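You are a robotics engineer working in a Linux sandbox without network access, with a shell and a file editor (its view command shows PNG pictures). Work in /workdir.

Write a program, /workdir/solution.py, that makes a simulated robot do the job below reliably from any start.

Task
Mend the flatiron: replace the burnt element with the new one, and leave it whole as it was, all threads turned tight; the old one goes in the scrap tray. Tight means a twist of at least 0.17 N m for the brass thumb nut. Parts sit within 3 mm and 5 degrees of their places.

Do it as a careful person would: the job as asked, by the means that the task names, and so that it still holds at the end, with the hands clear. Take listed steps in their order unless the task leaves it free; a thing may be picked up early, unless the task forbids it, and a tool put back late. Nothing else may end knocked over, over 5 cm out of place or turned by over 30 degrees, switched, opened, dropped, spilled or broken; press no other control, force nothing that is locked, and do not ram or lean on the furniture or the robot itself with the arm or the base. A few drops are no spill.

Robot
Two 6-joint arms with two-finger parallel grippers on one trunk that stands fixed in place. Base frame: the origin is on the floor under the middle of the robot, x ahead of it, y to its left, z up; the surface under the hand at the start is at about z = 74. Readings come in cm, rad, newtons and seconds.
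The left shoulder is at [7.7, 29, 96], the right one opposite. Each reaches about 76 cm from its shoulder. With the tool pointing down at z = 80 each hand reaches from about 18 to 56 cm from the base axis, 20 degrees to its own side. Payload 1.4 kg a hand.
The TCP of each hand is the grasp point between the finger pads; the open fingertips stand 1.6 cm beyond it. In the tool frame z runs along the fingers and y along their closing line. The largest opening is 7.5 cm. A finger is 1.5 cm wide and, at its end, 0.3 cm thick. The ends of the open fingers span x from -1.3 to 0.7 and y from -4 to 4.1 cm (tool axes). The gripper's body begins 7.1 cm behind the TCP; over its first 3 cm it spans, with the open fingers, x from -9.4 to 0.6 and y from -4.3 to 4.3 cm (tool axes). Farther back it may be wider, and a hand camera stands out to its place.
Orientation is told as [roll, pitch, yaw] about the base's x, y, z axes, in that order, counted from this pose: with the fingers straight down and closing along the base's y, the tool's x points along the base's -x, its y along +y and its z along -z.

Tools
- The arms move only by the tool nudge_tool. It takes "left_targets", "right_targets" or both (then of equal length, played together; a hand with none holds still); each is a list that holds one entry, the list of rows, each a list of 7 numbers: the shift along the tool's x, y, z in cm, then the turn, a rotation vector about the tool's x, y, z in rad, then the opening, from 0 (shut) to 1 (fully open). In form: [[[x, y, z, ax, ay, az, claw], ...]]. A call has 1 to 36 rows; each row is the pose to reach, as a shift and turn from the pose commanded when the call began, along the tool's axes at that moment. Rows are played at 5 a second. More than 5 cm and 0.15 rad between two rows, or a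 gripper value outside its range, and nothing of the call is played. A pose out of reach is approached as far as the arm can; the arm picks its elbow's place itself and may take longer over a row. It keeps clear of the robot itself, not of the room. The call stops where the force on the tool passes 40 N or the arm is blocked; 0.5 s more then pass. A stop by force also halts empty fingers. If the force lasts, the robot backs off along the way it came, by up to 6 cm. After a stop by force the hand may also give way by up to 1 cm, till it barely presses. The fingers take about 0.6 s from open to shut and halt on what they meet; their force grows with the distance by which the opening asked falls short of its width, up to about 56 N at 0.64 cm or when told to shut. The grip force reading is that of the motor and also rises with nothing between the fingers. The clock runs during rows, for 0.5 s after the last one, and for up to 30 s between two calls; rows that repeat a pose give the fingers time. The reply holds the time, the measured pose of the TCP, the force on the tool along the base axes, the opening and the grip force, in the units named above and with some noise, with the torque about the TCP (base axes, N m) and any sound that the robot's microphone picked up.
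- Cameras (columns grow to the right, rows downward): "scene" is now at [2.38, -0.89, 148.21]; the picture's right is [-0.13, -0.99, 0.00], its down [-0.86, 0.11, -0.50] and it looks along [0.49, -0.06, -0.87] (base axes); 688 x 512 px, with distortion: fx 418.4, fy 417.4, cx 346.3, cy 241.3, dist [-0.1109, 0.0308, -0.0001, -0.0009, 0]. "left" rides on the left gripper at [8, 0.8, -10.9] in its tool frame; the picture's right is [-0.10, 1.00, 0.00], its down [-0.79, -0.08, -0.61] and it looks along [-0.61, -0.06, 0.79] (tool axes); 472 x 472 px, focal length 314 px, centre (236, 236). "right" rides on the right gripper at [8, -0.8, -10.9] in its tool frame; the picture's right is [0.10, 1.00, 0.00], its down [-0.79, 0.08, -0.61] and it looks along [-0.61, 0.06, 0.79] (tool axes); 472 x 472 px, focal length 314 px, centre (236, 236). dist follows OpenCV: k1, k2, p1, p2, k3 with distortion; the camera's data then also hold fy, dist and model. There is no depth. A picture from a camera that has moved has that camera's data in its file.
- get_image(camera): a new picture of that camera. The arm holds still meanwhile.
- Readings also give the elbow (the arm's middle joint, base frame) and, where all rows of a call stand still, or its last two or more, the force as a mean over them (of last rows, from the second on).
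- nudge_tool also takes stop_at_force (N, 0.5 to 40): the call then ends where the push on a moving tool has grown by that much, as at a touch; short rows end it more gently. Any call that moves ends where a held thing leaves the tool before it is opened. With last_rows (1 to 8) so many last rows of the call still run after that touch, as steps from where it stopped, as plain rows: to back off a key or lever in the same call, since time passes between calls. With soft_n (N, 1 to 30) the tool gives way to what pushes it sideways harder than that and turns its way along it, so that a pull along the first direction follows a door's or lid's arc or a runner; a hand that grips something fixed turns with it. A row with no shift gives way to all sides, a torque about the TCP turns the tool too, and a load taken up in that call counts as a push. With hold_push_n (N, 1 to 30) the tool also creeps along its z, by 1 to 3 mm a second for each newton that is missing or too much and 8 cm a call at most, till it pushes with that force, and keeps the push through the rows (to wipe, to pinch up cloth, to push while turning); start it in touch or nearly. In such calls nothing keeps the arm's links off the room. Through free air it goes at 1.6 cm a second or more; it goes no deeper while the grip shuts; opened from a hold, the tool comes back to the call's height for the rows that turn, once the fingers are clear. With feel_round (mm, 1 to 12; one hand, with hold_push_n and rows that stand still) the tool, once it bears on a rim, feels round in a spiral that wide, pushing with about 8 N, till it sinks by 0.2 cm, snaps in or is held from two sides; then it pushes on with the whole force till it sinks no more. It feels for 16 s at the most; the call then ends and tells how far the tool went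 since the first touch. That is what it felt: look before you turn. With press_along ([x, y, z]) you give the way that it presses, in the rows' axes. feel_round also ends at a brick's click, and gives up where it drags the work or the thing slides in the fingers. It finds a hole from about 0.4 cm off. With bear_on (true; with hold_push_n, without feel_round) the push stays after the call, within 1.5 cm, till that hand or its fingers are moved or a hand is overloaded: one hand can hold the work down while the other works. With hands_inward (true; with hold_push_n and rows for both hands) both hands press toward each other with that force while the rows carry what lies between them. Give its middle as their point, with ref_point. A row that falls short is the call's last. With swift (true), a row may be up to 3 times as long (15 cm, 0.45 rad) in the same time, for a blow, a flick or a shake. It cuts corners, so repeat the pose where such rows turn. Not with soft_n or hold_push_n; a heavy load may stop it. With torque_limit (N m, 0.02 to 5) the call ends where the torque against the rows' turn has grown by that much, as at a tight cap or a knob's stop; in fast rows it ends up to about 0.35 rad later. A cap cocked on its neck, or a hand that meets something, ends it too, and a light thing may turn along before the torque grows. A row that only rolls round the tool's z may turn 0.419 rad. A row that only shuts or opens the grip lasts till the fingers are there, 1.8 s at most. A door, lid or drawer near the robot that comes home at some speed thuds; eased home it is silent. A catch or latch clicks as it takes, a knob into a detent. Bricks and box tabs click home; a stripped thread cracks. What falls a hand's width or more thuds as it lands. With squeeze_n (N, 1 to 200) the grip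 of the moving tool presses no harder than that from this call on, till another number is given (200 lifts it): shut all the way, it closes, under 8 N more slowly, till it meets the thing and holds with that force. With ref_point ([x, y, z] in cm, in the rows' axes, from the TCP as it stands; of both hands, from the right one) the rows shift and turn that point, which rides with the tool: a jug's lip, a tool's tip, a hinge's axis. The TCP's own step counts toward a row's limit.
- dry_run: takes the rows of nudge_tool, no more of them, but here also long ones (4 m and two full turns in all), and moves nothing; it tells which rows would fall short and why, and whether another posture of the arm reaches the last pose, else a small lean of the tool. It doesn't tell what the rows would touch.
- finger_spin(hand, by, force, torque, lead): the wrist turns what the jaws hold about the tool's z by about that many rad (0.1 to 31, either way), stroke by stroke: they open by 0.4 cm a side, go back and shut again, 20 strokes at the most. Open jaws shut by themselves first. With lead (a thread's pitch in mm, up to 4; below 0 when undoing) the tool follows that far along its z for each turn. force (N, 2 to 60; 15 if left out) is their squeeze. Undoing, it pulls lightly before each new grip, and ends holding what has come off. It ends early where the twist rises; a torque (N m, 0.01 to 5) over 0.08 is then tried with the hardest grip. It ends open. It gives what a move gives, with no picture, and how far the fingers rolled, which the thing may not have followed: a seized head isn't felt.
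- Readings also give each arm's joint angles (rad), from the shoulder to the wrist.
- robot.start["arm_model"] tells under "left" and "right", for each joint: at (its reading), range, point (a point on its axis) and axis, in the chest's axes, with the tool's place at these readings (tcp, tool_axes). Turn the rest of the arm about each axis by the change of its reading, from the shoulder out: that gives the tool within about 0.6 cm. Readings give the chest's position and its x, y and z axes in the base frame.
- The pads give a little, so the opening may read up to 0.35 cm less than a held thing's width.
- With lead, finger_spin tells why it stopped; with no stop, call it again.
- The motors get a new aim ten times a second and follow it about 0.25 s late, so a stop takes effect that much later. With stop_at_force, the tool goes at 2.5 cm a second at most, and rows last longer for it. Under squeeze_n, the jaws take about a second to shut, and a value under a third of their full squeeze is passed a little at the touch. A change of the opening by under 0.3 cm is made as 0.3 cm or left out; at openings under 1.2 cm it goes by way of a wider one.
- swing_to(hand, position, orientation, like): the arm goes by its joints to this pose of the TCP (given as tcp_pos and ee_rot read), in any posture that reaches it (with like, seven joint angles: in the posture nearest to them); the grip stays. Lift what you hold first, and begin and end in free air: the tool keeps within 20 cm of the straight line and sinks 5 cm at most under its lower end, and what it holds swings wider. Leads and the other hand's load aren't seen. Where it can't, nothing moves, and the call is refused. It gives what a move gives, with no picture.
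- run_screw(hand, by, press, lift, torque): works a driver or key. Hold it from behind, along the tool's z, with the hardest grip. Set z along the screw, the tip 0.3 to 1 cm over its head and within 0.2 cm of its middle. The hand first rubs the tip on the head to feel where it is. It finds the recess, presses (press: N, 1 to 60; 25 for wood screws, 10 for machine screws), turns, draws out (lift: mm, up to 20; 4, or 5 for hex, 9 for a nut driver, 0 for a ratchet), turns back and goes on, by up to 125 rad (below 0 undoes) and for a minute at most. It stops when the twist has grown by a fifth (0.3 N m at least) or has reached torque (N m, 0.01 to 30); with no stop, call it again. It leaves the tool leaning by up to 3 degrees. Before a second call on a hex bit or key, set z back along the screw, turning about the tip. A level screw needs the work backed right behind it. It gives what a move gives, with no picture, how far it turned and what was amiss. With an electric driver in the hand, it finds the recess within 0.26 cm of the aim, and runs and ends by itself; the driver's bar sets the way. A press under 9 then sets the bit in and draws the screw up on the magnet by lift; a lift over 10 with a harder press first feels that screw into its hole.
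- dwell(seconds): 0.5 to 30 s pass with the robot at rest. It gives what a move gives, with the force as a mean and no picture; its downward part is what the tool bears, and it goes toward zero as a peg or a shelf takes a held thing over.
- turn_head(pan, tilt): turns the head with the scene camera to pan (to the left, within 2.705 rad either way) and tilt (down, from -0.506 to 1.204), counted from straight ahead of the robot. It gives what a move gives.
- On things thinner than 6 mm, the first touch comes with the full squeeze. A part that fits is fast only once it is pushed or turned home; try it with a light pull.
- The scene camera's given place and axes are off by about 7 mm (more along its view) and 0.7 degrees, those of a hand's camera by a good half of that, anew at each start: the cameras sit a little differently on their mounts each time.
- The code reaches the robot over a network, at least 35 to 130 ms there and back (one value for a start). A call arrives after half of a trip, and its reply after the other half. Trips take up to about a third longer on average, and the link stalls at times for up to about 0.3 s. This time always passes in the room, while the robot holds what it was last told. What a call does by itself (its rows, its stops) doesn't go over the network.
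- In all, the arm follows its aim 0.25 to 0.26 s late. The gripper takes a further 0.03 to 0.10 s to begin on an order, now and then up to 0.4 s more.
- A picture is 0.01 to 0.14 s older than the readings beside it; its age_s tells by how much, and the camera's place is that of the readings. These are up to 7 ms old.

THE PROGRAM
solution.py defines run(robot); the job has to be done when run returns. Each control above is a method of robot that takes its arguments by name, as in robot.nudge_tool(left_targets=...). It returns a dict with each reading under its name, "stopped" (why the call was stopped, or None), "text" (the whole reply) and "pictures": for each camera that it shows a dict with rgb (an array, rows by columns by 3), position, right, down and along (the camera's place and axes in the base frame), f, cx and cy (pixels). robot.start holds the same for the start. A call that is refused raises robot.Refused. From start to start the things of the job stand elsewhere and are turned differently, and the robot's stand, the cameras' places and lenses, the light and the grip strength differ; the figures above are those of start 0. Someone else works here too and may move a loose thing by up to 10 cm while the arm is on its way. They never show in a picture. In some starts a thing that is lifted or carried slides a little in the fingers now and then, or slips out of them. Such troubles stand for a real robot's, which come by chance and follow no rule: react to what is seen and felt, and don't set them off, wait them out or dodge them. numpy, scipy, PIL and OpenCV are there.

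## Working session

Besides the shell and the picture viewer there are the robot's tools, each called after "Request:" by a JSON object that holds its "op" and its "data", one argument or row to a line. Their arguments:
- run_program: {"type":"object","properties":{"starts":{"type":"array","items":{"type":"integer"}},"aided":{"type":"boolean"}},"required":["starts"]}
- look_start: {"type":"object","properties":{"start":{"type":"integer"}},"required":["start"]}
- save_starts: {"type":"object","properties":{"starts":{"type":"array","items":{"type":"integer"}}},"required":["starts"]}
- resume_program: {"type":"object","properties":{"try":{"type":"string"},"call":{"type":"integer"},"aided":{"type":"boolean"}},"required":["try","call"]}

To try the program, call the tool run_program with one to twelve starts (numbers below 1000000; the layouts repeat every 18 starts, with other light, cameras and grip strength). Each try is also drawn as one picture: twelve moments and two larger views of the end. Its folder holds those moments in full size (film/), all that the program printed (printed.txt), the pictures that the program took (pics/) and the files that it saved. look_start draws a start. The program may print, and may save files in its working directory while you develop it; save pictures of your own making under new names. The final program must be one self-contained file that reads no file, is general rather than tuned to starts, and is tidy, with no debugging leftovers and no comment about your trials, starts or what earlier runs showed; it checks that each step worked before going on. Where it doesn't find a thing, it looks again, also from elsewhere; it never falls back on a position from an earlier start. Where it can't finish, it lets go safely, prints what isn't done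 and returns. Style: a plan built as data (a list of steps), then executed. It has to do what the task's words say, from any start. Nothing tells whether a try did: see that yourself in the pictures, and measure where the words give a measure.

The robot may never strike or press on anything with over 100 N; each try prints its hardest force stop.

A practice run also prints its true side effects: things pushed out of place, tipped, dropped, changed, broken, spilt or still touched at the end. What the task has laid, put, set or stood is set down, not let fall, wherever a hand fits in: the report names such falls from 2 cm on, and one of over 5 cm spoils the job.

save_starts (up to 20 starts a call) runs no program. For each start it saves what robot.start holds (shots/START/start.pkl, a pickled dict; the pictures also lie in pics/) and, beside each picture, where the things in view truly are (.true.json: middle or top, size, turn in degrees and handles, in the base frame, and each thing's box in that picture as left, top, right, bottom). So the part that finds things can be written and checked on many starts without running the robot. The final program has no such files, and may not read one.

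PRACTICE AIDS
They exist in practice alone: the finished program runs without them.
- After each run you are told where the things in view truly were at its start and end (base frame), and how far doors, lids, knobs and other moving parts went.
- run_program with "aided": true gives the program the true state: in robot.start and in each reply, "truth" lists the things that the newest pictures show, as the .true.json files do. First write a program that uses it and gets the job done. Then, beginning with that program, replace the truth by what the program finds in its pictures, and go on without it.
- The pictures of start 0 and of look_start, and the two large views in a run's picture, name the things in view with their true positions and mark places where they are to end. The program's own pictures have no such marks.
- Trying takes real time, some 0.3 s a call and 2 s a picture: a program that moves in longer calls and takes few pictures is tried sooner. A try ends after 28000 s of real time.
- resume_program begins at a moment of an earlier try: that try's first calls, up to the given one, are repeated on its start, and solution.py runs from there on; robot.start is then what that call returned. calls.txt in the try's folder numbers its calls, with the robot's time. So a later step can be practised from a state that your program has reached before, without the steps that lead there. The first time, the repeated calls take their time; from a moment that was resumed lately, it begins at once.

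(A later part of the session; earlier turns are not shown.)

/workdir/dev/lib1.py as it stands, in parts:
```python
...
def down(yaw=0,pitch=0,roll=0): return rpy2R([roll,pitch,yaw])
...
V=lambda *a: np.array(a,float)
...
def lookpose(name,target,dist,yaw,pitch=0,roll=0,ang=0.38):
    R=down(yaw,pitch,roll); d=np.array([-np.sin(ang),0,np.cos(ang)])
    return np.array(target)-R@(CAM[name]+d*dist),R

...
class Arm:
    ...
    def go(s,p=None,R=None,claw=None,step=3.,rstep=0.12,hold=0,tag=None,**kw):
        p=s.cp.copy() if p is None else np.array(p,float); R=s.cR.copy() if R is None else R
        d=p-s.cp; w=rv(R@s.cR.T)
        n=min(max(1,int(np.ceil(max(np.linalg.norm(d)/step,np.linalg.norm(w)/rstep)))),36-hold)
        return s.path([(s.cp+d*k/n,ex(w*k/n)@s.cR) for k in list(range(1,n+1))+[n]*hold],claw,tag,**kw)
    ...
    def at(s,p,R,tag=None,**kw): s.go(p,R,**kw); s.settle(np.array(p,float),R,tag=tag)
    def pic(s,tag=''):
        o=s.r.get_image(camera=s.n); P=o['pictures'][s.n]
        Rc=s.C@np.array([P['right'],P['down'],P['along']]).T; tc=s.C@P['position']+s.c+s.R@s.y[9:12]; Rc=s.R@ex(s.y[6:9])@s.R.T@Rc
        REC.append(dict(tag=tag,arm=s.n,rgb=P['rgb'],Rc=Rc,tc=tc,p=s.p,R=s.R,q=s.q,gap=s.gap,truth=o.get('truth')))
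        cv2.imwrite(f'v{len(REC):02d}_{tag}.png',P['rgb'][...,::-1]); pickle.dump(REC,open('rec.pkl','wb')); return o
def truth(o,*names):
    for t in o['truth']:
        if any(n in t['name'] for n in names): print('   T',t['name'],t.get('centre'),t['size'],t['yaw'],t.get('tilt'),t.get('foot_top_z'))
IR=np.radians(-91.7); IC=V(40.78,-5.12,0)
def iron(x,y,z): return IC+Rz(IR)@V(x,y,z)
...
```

View /workdir/view/m.png

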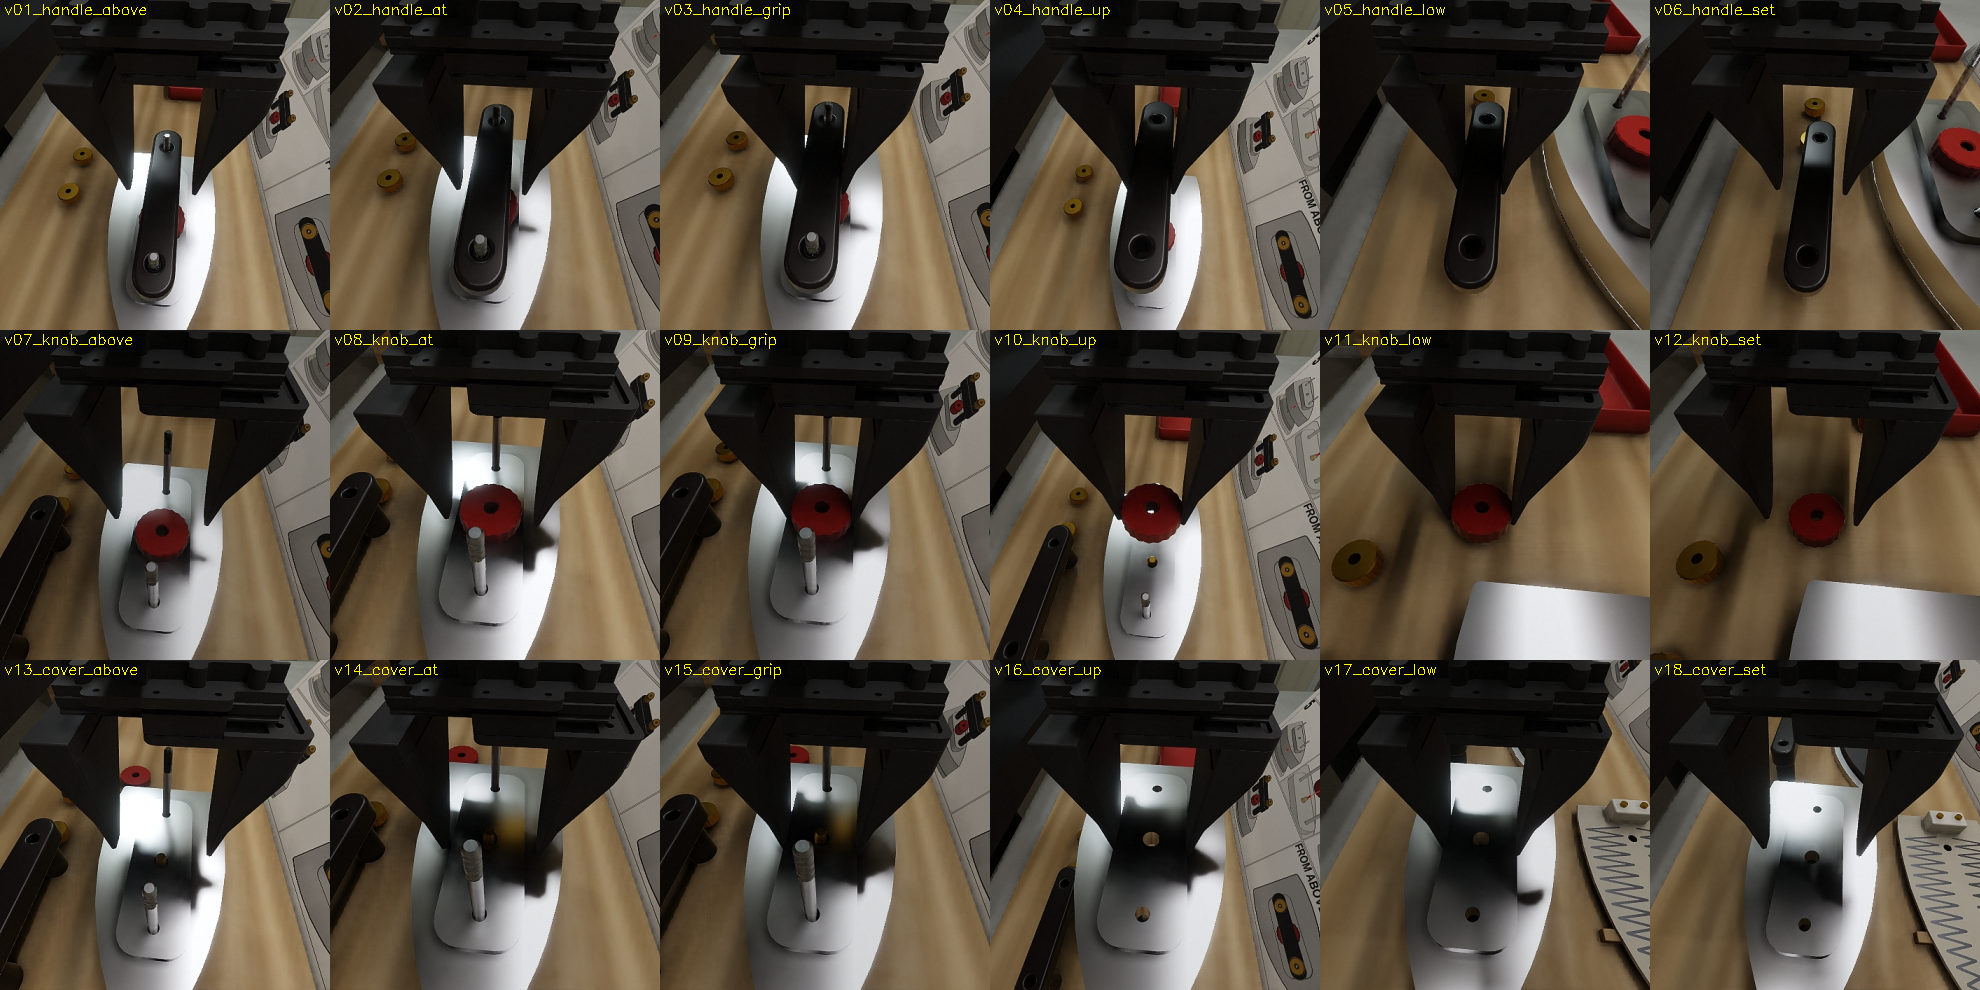

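View /workdir/view/m2.png

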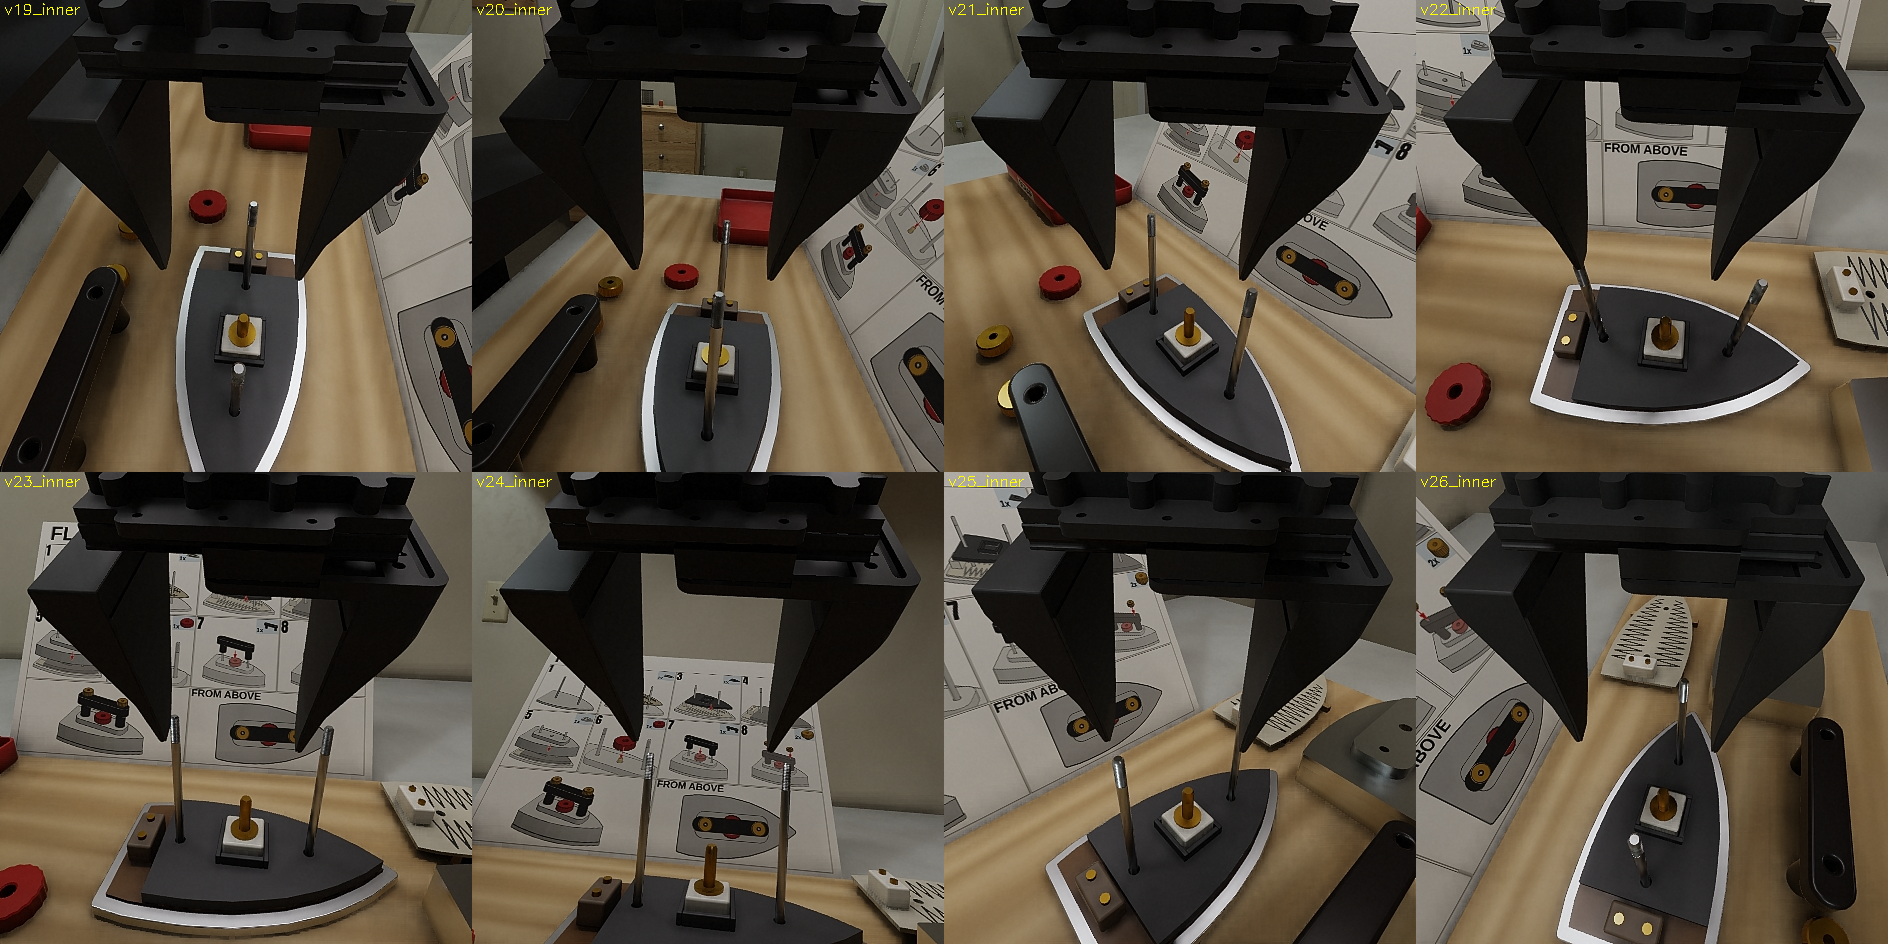

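```bash
cd /workdir
tail -1 runs/008_start0/calls.txt
cat > dev/e8.py <<'E'
def run(robot):
    global IC,IR
    L=Arm(robot,'left'); A=Arm(robot,'right'); IC=V(37.9,-17.45,0); IR=np.radians(-91.2)
    def take(name,x,z,claw,lift,park,drop,sq,R,dy=0,Rp=None):
        p=iron(x,dy,z); Rp=R if Rp is None else Rp
        A.go(iron(x,dy,89.5),R,claw=claw); A.pic(name+'_high'); A.at(p+[0,0,3],R,step=1); A.pic(name+'_above'); A.at(p,R,'at',step=.5); A.pic(name+'_at')
        o=A.go(claw=0,squeeze_n=sq,tag='grip'); truth(o,name,'sole'); A.pic(name+'_grip')
        for d in (.5,.5,.5,1,1): o=A.go(A.cp+[0,0,d],step=.5,tag='lift'); truth(o,name,'sole')
        for k in range(3): o=A.go(A.cp+[0,0,(lift-3.5)/3],step=1,tag='lift'); truth(o,name,'sole')
        truth(A.pic(name+'_up'),name,'sole')
        o=A.go(park+[0,0,A.cp[2]],Rp,step=2,tag='carry')
        A.at(park+[0,0,z-drop+1],Rp,step=2); truth(A.pic(name+'_low'),name)
        o=A.go(A.cp-[0,0,1.8],step=.3,tag='set'); truth(o,name)
        A.go(claw=claw); o=A.go(A.cp+[0,0,3]); truth(A.pic(name+'_set'),name); A.go(park+[0,0,89.5])
    def views(tag):
        for yaw,pitch,d in [(1.57,0,22),(.8,-.3,24),(0,0,22),(0,-.9,22),(-1.4,0,22)]:
            p,Rr=lookpose('right',iron(-1,0,79),d,yaw,pitch); p[2]=max(p[2],89.5)
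            A.go(p,Rr,hold=1); o=A.pic(tag)
        A.go(iron(-1,0,90),down())
    A.go(iron(-1,0,90),down())
    take('pressure',-1,78.65,.68,13.3,V(44.5,1,0),1.1,45,down(IR+np.pi/2,.17),.2,down(IR+np.pi/2+1.2,.17)) if False else None
    take('pressure',-1,78.65,.68,13.3,V(24,-58,0),2.0,45,down(IR+np.pi/2,.17),.2)
    views('burnt')
    take('burnt',-8.1,77.9,.68,13,V(42,-1.5,0),.8,45,down(IR+np.pi),0,down(IR+np.pi)) if False else None
    p=iron(-8.1,0,77.9); R=down(IR+np.pi); name='burnt'
    A.go(iron(-8.1,0,89.5),R,claw=.68); A.pic(name+'_high'); A.at(p+[0,0,3],R,step=1); A.pic(name+'_above'); A.at(p,R,'at',step=.5); A.pic(name+'_at')
    o=A.go(claw=0,squeeze_n=45,tag='grip'); truth(o,name,'sole'); A.pic(name+'_grip'); p=A.p.copy(); R=A.R
    for d in (.5,.5,.5,1,1,3,3,3): o=A.go(A.cp+[0,0,d],step=.5,tag='lift'); truth(o,name,'sole')
    A.pic('burnt_up')
    for trial in range(3):
        A.go(p+[1,1,14],R); A.at(p+[0,0,11.6],R,'hover'); truth(A.pic('hover'),name,'sole')
        for k in range(4): o=A.go(A.cp-[0,0,.4],tag='down'); truth(o,name,'sole')
        A.pic('tried'); A.go(A.cp+[0,0,3],step=.5)
E
cat dev/lib1.py dev/e8.py > solution.py
```

```text
279 407.8 s nudge_tool
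```

```bash
cd /workdir; ls; ls dev runs; cat dev/lib1.py; cat dev/e8.py
```

```text
dev
pics
runs
shots
solution.py
start0
view
dev:
ba2.py
ba3.py
cal3_004_start0.pkl
cal3_004_start2.pkl
cal_004_start0.pkl
cal_004_start2.pkl
dense.py
e1.py
e2.py
e3.py
e4.py
e5.py
e6.py
e7.py
e8.py
fitk.py
kp.py
lib0.py
lib1.py
mont.py
obs_004_start0.pkl
obs_004_start2.pkl
sfm.py
sfm_004_start0.pkl
sfm_004_start2.pkl
short.sh
truth_table.py

runs:
002_start0
003_start0
004_start0
004_start2
005_start0
006_start0
007_start0
008_start0
import numpy as np, cv2, pickle, time, os
from scipy.spatial.transform import Rotation as Rot
np.set_printoptions(precision=2, suppress=True, linewidth=200)
R0=np.diag([-1.,1.,-1.])
def rpy2R(r): return Rot.from_euler('xyz',r).as_matrix()@R0
def rv(R): return Rot.from_matrix(R).as_rotvec()
def ex(v): return Rot.from_rotvec(v).as_matrix()
def down(yaw=0,pitch=0,roll=0): return rpy2R([roll,pitch,yaw])
def Rz(a): return ex([0,0,a])
V=lambda *a: np.array(a,float)
class Kin:
    def __init__(s,start,name):
        m=start['arm_model'][name]; s.idx=[0,1,3,4,5,6]
        s.at=np.array(m['at'])[s.idx]; s.rng=np.array(m['range'])[s.idx]
        c=np.array([0,0,96.])
        s.pt=np.array(m['point'])[s.idx]+c; s.ax=np.array(m['axis'])[s.idx]; s.ax/=np.linalg.norm(s.ax,axis=1)[:,None]
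        s.tcp=np.array(m['tcp'])+c; s.R=Rot.from_matrix(np.array(m['tool_axes']).T).as_matrix()
    def fk(s,q,jac=False):
        R=np.eye(3); t=np.zeros(3); P=[];A=[]
        E=Rot.from_rotvec(s.ax*(q-s.at)[:,None]).as_matrix()
        for i in range(6):
            P.append(R@s.pt[i]+t); A.append(R@s.ax[i])
            t=t+R@(s.pt[i]-E[i]@s.pt[i]); R=R@E[i]
        p=R@s.tcp+t; R=R@s.R
        if not jac: return p,R
        A=np.array(A); return p,R,np.vstack([np.cross(A,p-np.array(P)).T,A.T])
    def ik(s,p,R,q=None):
        q=s.at.copy() if q is None else q.copy()
        for it in range(60):
            pp,RR,J=s.fk(q,True); e=np.r_[p-pp,20*rv(R@RR.T)]; J[3:]*=20
            if np.abs(e).max()<1e-2: return q
            d=np.linalg.solve(J.T@J+0.5*np.eye(6),J.T@e); d*=min(1,0.4/np.abs(d).max())
            q=np.clip(q+d,s.rng[:,0],s.rng[:,1])
        return None
CAM={'left':np.array([8,.8,-10.9]),'right':np.array([8,-.8,-10.9])}
def lookpose(name,target,dist,yaw,pitch=0,roll=0,ang=0.38):
    R=down(yaw,pitch,roll); d=np.array([-np.sin(ang),0,np.cos(ang)])
    return np.array(target)-R@(CAM[name]+d*dist),R

CAL= {'left': [-0.00655, 0.01642, 0.00835, 0.0336, 0.02974, -0.07141, 0.0025, 0.00534, 0.00043, 0.26922, -0.18215, -0.20989, 0.0, 0.00018, 1e-05, 0.00927, 0.02001, -0.03103, 0.00252, 0.00042, -3e-05, -0.00013, 0.00018, 0.00064], 'right': [0.02716, 0.03178, -0.0269, 0.00536, 0.02325, -0.00213, -0.00298, 0.00456, 0.00325, -0.1012, -0.21281, -0.26872, 0.0, -0.00013, 0.00326, 0.00098, 0.01079, -0.01073, 0.00212, 9e-05, -0.00013, 1e-05, 0.001, -0.00069]}
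AM= {'arm_model': {'left': {'at': [0.51697, 0.24016, 0.00017, 1.45002, 1.4467, 1.56539, 0.51749], 'range': [[-2.58309, 3.01942], [-1.53589, 2.05949], [0.0, 0.0], [0.03491, 3.05433], [-1.53589, 1.53589], [0.03491, 3.10669], [-2.05949, 2.05949]], 'point': [[6.0, 30.0, -4.09], [7.74, 29.01, 0.0], [7.74, 29.01, 0.0], [13.2, 25.91, 25.64], [34.97, 13.53, 28.68], [38.43, 11.56, 21.3], [35.0, 13.49, 17.75]], 'axis': [[0.0, 0.0, -1.0], [0.4942, 0.8693, 0.0], [0.0, 0.0, 0.0], [0.4942, 0.8693, 0.0], [0.4942, 0.8693, 0.0], [0.8693, -0.4942, 0.0047], [-0.0014, 0.0069, 1.0]], 'slides': [False, False, False, False, False, False, False], 'tcp': [30.62, 13.4, 4.65], 'tool_axes': [[-1.0, -0.0005, -0.0014], [-0.0005, 1.0, -0.0069], [0.0014, -0.0069, -1.0]]}, 'right': {'at': [0.49375, 0.19967, 0.0, 1.49383, 1.43798, 1.57394, 0.49358], 'range': [[-2.58309, 3.01942], [-1.53589, 2.05949], [0.0, 0.0], [0.03491, 3.05433], [-1.53589, 1.53589], [0.03491, 3.10669], [-2.05949, 2.05949]], 'point': [[6.0, -30.0, -4.09], [7.76, -29.05, 0.0], [7.76, -29.05, 0.0], [12.37, -26.57, 25.88], [34.43, -14.69, 28.83], [37.97, -12.79, 21.47], [34.53, -14.65, 17.9]], 'axis': [[0.0, 0.0, 1.0], [-0.474, 0.8805, 0.0], [0.0, 0.0, 0.0], [-0.474, 0.8805, 0.0], [-0.474, 0.8805, 0.0], [-0.8805, -0.474, -0.0101], [0.0104, 0.0021, -0.9999]], 'slides': [False, False, False, False, False, False, False], 'tcp': [30.27, -14.63, 4.76], 'tool_axes': [[-0.9999, -0.0003, -0.0104], [-0.0003, 1.0, 0.0021], [0.0104, 0.0021, -0.9999]]}}}
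REC=[]; T0=time.time()
class Arm:
    def __init__(s,robot,name):
        s.r=robot; s.n=name; s.k=Kin(AM,name); y=np.array(CAL[name]); s.y=y
        s.off=y[:6]+y[12:18]*V(0,9,5.4,0,0,0); s.shift=V(.59,-.745,.81)
        s.read(robot.start); s.sync(); s.claw=min(1.,s.gap/7.5)
    def sync(s): s.cp=s.p.copy(); s.cR=s.R.copy(); s.cr=(s.rp.copy(),s.rR.copy())
    def read(s,o):
        s.o=o; n=s.n
        s.rp=np.array(o[n+'_tcp_pos'],float); s.rR=rpy2R(o[n+'_ee_rot']); s.gap=o[n+'_finger_gap']
        s.F=np.array(o[n+'_contact_force']); s.q=np.array(o[n+'_joint angles'])[s.k.idx]; s.T=np.array(o[n+'_wrist_torque'])
        p0,Ra=s.k.fk(s.q); p1,Rb=s.k.fk(s.q+s.off); s.C=Rb@Ra.T; s.c=p1+s.shift-s.C@p0
        s.p=s.C@s.rp+s.c; s.R=s.C@s.rR
    def toread(s,p,R,q):
        q=q.copy()
        for it in range(40):
            pp,RR,J=s.k.fk(q+s.off,True); e=np.r_[p-s.shift-pp,20*rv(R@RR.T)]; J[3:]*=20
            if np.abs(e).max()<1e-3: break
            d=np.linalg.solve(J.T@J+0.1*np.eye(6),J.T@e); q=np.clip(q+d*min(1,0.4/np.abs(d).max()),s.k.rng[:,0]+[.03,.03,.25,.03,.03,.05],s.k.rng[:,1]-.05)
        else: raise RuntimeError(f'out of reach {p} {q}')
        return q
    def log(s,tag=''):
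        print(tag,s.n[0],'t',s.o['clock'],int(time.time()-T0),'p',s.p,'err',s.p-s.cp,np.degrees(rv(s.R@s.cR.T)).round(1),'F',s.F,'T',s.T,'gap',s.gap,'gf',s.o[s.n+'_gripper_force'],s.extra())
    def extra(s):
        return [l for l in s.o['text'].split('\n') if not l.startswith(('clock','left_','right_','chest','head','right joints','left joints'))] or ''
    def path(s,poses,claw=None,tag=None,**kw):
        if claw is not None: s.claw=claw
        rows=[]; q=s.q
        for p,R in poses:
            q=s.toread(p,R,q); a,B=s.k.fk(q)
            rows.append([*map(float,s.cr[1].T@(a-s.cr[0])),*map(float,rv(s.cr[1].T@B)),float(s.claw)])
        o=s.r.nudge_tool(**{s.n+'_targets':[rows]},**kw)
        s.cp=np.array(p); s.cR=R; s.cr=(a,B); s.read(o)
        if tag or s.extra(): s.log(tag)
        if o['stopped'] or 'hold_push_n' in kw or 'soft_n' in kw: s.sync()
        return o
    def go(s,p=None,R=None,claw=None,step=3.,rstep=0.12,hold=0,tag=None,**kw):
        p=s.cp.copy() if p is None else np.array(p,float); R=s.cR.copy() if R is None else R
        d=p-s.cp; w=rv(R@s.cR.T)
        n=min(max(1,int(np.ceil(max(np.linalg.norm(d)/step,np.linalg.norm(w)/rstep)))),36-hold)
        return s.path([(s.cp+d*k/n,ex(w*k/n)@s.cR) for k in list(range(1,n+1))+[n]*hold],claw,tag,**kw)
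    def settle(s,p,R,tol=.06,tag=None):
        for k in range(12):
            if np.linalg.norm(s.p-p)<tol*(1+k/8) and np.linalg.norm(rv(R@s.R.T))<.008: break
            s.go(s.cp+.7*(p-s.p),ex(.7*rv(R@s.R.T))@s.cR)
        if tag: s.log(f'{tag} {k}')
    def at(s,p,R,tag=None,**kw): s.go(p,R,**kw); s.settle(np.array(p,float),R,tag=tag)
    def pic(s,tag=''):
        o=s.r.get_image(camera=s.n); P=o['pictures'][s.n]
        Rc=s.C@np.array([P['right'],P['down'],P['along']]).T; tc=s.C@P['position']+s.c+s.R@s.y[9:12]; Rc=s.R@ex(s.y[6:9])@s.R.T@Rc
        REC.append(dict(tag=tag,arm=s.n,rgb=P['rgb'],Rc=Rc,tc=tc,p=s.p,R=s.R,q=s.q,gap=s.gap,truth=o.get('truth')))
        cv2.imwrite(f'v{len(REC):02d}_{tag}.png',P['rgb'][...,::-1]); pickle.dump(REC,open('rec.pkl','wb')); return o
def truth(o,*names):
    for t in o['truth']:
        if any(n in t['name'] for n in names): print('   T',t['name'],t.get('centre'),t['size'],t['yaw'],t.get('tilt'),t.get('foot_top_z'))
IR=np.radians(-91.7); IC=V(40.78,-5.12,0)
def iron(x,y,z): return IC+Rz(IR)@V(x,y,z)
def stroke(A,p,y0,y1,dz,w=.5,rate=.36,tag=None):
    n=int(np.ceil(abs(y1-y0)/rate))
    A.go(claw=0)
    o=A.path([(p+[0,0,dz*k/n],down(y0+(y1-y0)*k/n)) for k in range(1,n+1)],swift=True,tag=tag)
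    A.go(claw=w)
    A.path([(p+[0,0,dz],down(y1+(y0-y1)*k/n)) for k in range(1,n+1)],swift=True)
    return o
def run(robot):
    global IC,IR
    L=Arm(robot,'left'); A=Arm(robot,'right'); IC=V(37.9,-17.45,0); IR=np.radians(-91.2)
    def take(name,x,z,claw,lift,park,drop,sq,R,dy=0,Rp=None):
        p=iron(x,dy,z); Rp=R if Rp is None else Rp
        A.go(iron(x,dy,89.5),R,claw=claw); A.pic(name+'_high'); A.at(p+[0,0,3],R,step=1); A.pic(name+'_above'); A.at(p,R,'at',step=.5); A.pic(name+'_at')
        o=A.go(claw=0,squeeze_n=sq,tag='grip'); truth(o,name,'sole'); A.pic(name+'_grip')
        for d in (.5,.5,.5,1,1): o=A.go(A.cp+[0,0,d],step=.5,tag='lift'); truth(o,name,'sole')
        for k in range(3): o=A.go(A.cp+[0,0,(lift-3.5)/3],step=1,tag='lift'); truth(o,name,'sole')
        truth(A.pic(name+'_up'),name,'sole')
        o=A.go(park+[0,0,A.cp[2]],Rp,step=2,tag='carry')
        A.at(park+[0,0,z-drop+1],Rp,step=2); truth(A.pic(name+'_low'),name)
        o=A.go(A.cp-[0,0,1.8],step=.3,tag='set'); truth(o,name)
        A.go(claw=claw); o=A.go(A.cp+[0,0,3]); truth(A.pic(name+'_set'),name); A.go(park+[0,0,89.5])
    def views(tag):
        for yaw,pitch,d in [(1.57,0,22),(.8,-.3,24),(0,0,22),(0,-.9,22),(-1.4,0,22)]:
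            p,Rr=lookpose('right',iron(-1,0,79),d,yaw,pitch); p[2]=max(p[2],89.5)
            A.go(p,Rr,hold=1); o=A.pic(tag)
        A.go(iron(-1,0,90),down())
    A.go(iron(-1,0,90),down())
    take('pressure',-1,78.65,.68,13.3,V(44.5,1,0),1.1,45,down(IR+np.pi/2,.17),.2,down(IR+np.pi/2+1.2,.17)) if False else None
    take('pressure',-1,78.65,.68,13.3,V(24,-58,0),2.0,45,down(IR+np.pi/2,.17),.2)
    views('burnt')
    take('burnt',-8.1,77.9,.68,13,V(42,-1.5,0),.8,45,down(IR+np.pi),0,down(IR+np.pi)) if False else None
    p=iron(-8.1,0,77.9); R=down(IR+np.pi); name='burnt'
    A.go(iron(-8.1,0,89.5),R,claw=.68); A.pic(name+'_high'); A.at(p+[0,0,3],R,step=1); A.pic(name+'_above'); A.at(p,R,'at',step=.5); A.pic(name+'_at')
    o=A.go(claw=0,squeeze_n=45,tag='grip'); truth(o,name,'sole'); A.pic(name+'_grip'); p=A.p.copy(); R=A.R
    for d in (.5,.5,.5,1,1,3,3,3): o=A.go(A.cp+[0,0,d],step=.5,tag='lift'); truth(o,name,'sole')
    A.pic('burnt_up')
    for trial in range(3):
        A.go(p+[1,1,14],R); A.at(p+[0,0,11.6],R,'hover'); truth(A.pic('hover'),name,'sole')
        for k in range(4): o=A.go(A.cp-[0,0,.4],tag='down'); truth(o,name,'sole')
        A.pic('tried'); A.go(A.cp+[0,0,3],step=.5)
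```

Request:
{"op": "resume_program", "data": {
  "try": "008_start0",
  "call": 279,
  "aided": true
}}

```text
start 0: the program ran to its end; ended at 527 s after 118 calls; force stops 0; side effects: none; picture: runs/009_start0/film.png
truly, at the start (base frame, cm): soleplate middle [40.8, -5.1, 80.9], turned -92.0 degrees; new element middle [43.9, -39.2, 76.6], turned -91.0 degrees; chrome cover middle [40.8, -5.1, 78.0], turned -92.0 degrees; red heat knob middle [40.8, -4.1, 80.9], turned -92.0 degrees; black iron handle middle [40.8, -3.9, 82.9], turned -92.0 degrees; brass thumb nut middle [40.9, 0.6, 86.3], turned -92.0 degrees; brass thumb nut middle [40.7, -8.8, 86.3], turned -92.0 degrees; scrap top [43.5, 20.1, 75.3], turned -91.0 degrees; iron repair board middle [34.2, -8.8, 74.8], turned -91.0 degrees; scrap tray middle [43.5, 20.1, 76.3], turned -91.0 degrees; iron leaflet middle [59.9, -9.1, 87.3], turned -91.0 degrees
truly, at the end (base frame, cm): soleplate middle [37.7, -17.2, 80.9], turned -92.0 degrees; new element middle [43.8, -39.2, 76.6], turned -91.0 degrees; pressure plate middle [21.2, -59.3, 75.5], turned -78.0 degrees; thermostat middle [20.8, -57.5, 77.7], turned -78.0 degrees; chrome cover middle [30.9, -38.6, 77.2], turned -92.0 degrees; red heat knob middle [33.4, -1.6, 75.5], turned -92.0 degrees; black iron handle middle [27.0, -19.2, 77.5], turned -92.0 degrees; brass thumb nut middle [26.3, -5.4, 75.7], turned -14.0 degrees; brass thumb nut middle [26.3, -11.3, 75.7], turned -15.0 degrees; burnt element middle [20.9, -58.2, 75.4], turned -78.0 degrees; scrap top [43.5, 20.1, 75.3], turned -91.0 degrees; iron repair board middle [34.2, -8.8, 74.8], turned -91.0 degrees; iron leaflet middle [59.9, -9.1, 87.3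], turned -91.0 degrees; scrap tray middle [43.5, 20.1, 76.3], turned -91.0 degrees
0.51] [ 0.4 -0.8  0.5] F [ 0.8 -0.1  0.5] T [-0.01  0.   -0.01] gap 0.0 gf 35.2 
   T soleplate [37.7, -17.2, 80.9] [20.4, 10.8, 12.0] -92.0 0 [74.9, 86.9]
down r t 504.6 246 p [38.24 -9.14 88.5 ] err [-0.02  0.1   0.48] [ 0.4 -0.8  0.5] F [ 0.4  0.  -0.6] T [0.03 0.01 0.01] gap 0.0 gf 34.8 
   T soleplate [37.7, -17.2, 80.9] [20.4, 10.8, 12.0] -92.0 0 [74.9, 86.9]
hover 6 r t 512.9 251 p [38.09 -9.36 89.52] err [-0.14  0.07  0.24] [ 0.4 -0.4  0.6] F [-1.4 -1.1 -0.7] T [0.02 0.   0.02] gap 0.0 gf 35.2 
   T soleplate [37.7, -17.2, 80.9] [20.4, 10.8, 12.0] -92.0 0 [74.9, 86.9]
down r t 513.8 252 p [38.24 -9.24 89.34] err [0.   0.2  0.46] [ 0.4 -0.5  0.6] F [-0.6 -0.3  0.5] T [ 0.   -0.04 -0.01] gap 0.0 gf 34.7 
   T soleplate [37.7, -17.2, 80.9] [20.4, 10.8, 12.0] -92.0 0 [74.9, 86.9]
down r t 514.6 252 p [38.18 -9.27 88.98] err [-0.05  0.16  0.5 ] [ 0.4 -0.5  0.6] F [ 0.3  1.6 -0.2] T [0.   0.05 0.  ] gap 0.0 gf 34.9 
   T soleplate [37.7, -17.2, 80.9] [20.4, 10.8, 12.0] -92.0 0 [74.9, 86.9]
down r t 515.4 253 p [38.16 -9.29 88.56] err [-0.07  0.14  0.48] [ 0.4 -0.5  0.6] F [-0.7 -0.3  0.5] T [-0.01  0.03  0.01] gap 0.0 gf 34.7 
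   T soleplate [37.7, -17.2, 80.9] [20.4, 10.8, 12.0] -92.0 0 [74.9, 86.9]
down r t 516.1 253 p [38.15 -9.28 88.1 ] err [-0.08  0.16  0.41] [ 0.4 -0.4  0.6] F [-1.6 -1.1 -0.1] T [0.02 0.02 0.01] gap 0.0 gf 34.8 
   T soleplate [37.7, -17.2, 80.9] [20.4, 10.8, 12.0] -92.0 0 [74.9, 86.9]
hover 3 r t 522.0 256 p [38.08 -9.3  89.62] err [-0.1   0.07 -0.05] [ 0.1 -0.3  0.6] F [0.5 0.2 0.1] T [ 0.02 -0.01  0.04] gap 0.0 gf 35.2 
   T soleplate [37.7, -17.2, 80.9] [20.4, 10.8, 12.0] -92.0 0 [74.9, 86.9]
down r t 523.0 257 p [38.14 -9.32 89.41] err [-0.04  0.05  0.14] [ 0.2 -0.4  0.6] F [-0.4  0.6  0. ] T [ 0.01  0.   -0.01] gap 0.0 gf 34.7 
   T soleplate [37.7, -17.2, 80.9] [20.4, 10.8, 12.0] -92.0 0 [74.9, 86.9]
down r t 523.8 258 p [38.1  -9.33 89.1 ] err [-0.09  0.05  0.23] [ 0.2 -0.5  0.6] F [-0.9  0.3  0.2] T [-0.02 -0.01  0.01] gap 0.0 gf 34.3 
   T soleplate [37.7, -17.2, 80.9] [20.4, 10.8, 12.0] -92.0 0 [74.9, 86.9]
down r t 524.6 258 p [38.21 -9.22 88.9 ] err [0.02 0.16 0.42] [ 0.5 -0.8  0.6] F [-0.4  0.1  0.2] T [-0.01  0.   -0.02] gap 0.0 gf 35.0 
   T soleplate [37.7, -17.2, 80.9] [20.4, 10.8, 12.0] -92.0 0 [74.9, 86.9]
down r t 525.4 258 p [38.21 -9.3  88.5 ] err [0.03 0.07 0.43] [ 0.5 -0.7  0.6] F [0.  0.3 0.1] T [-0.04  0.02  0.01] gap 0.0 gf 34.4 
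   T soleplate [37.7, -17.2, 80.9] [20.4, 10.8, 12.0] -92.0 0 [74.9, 86.9]
```

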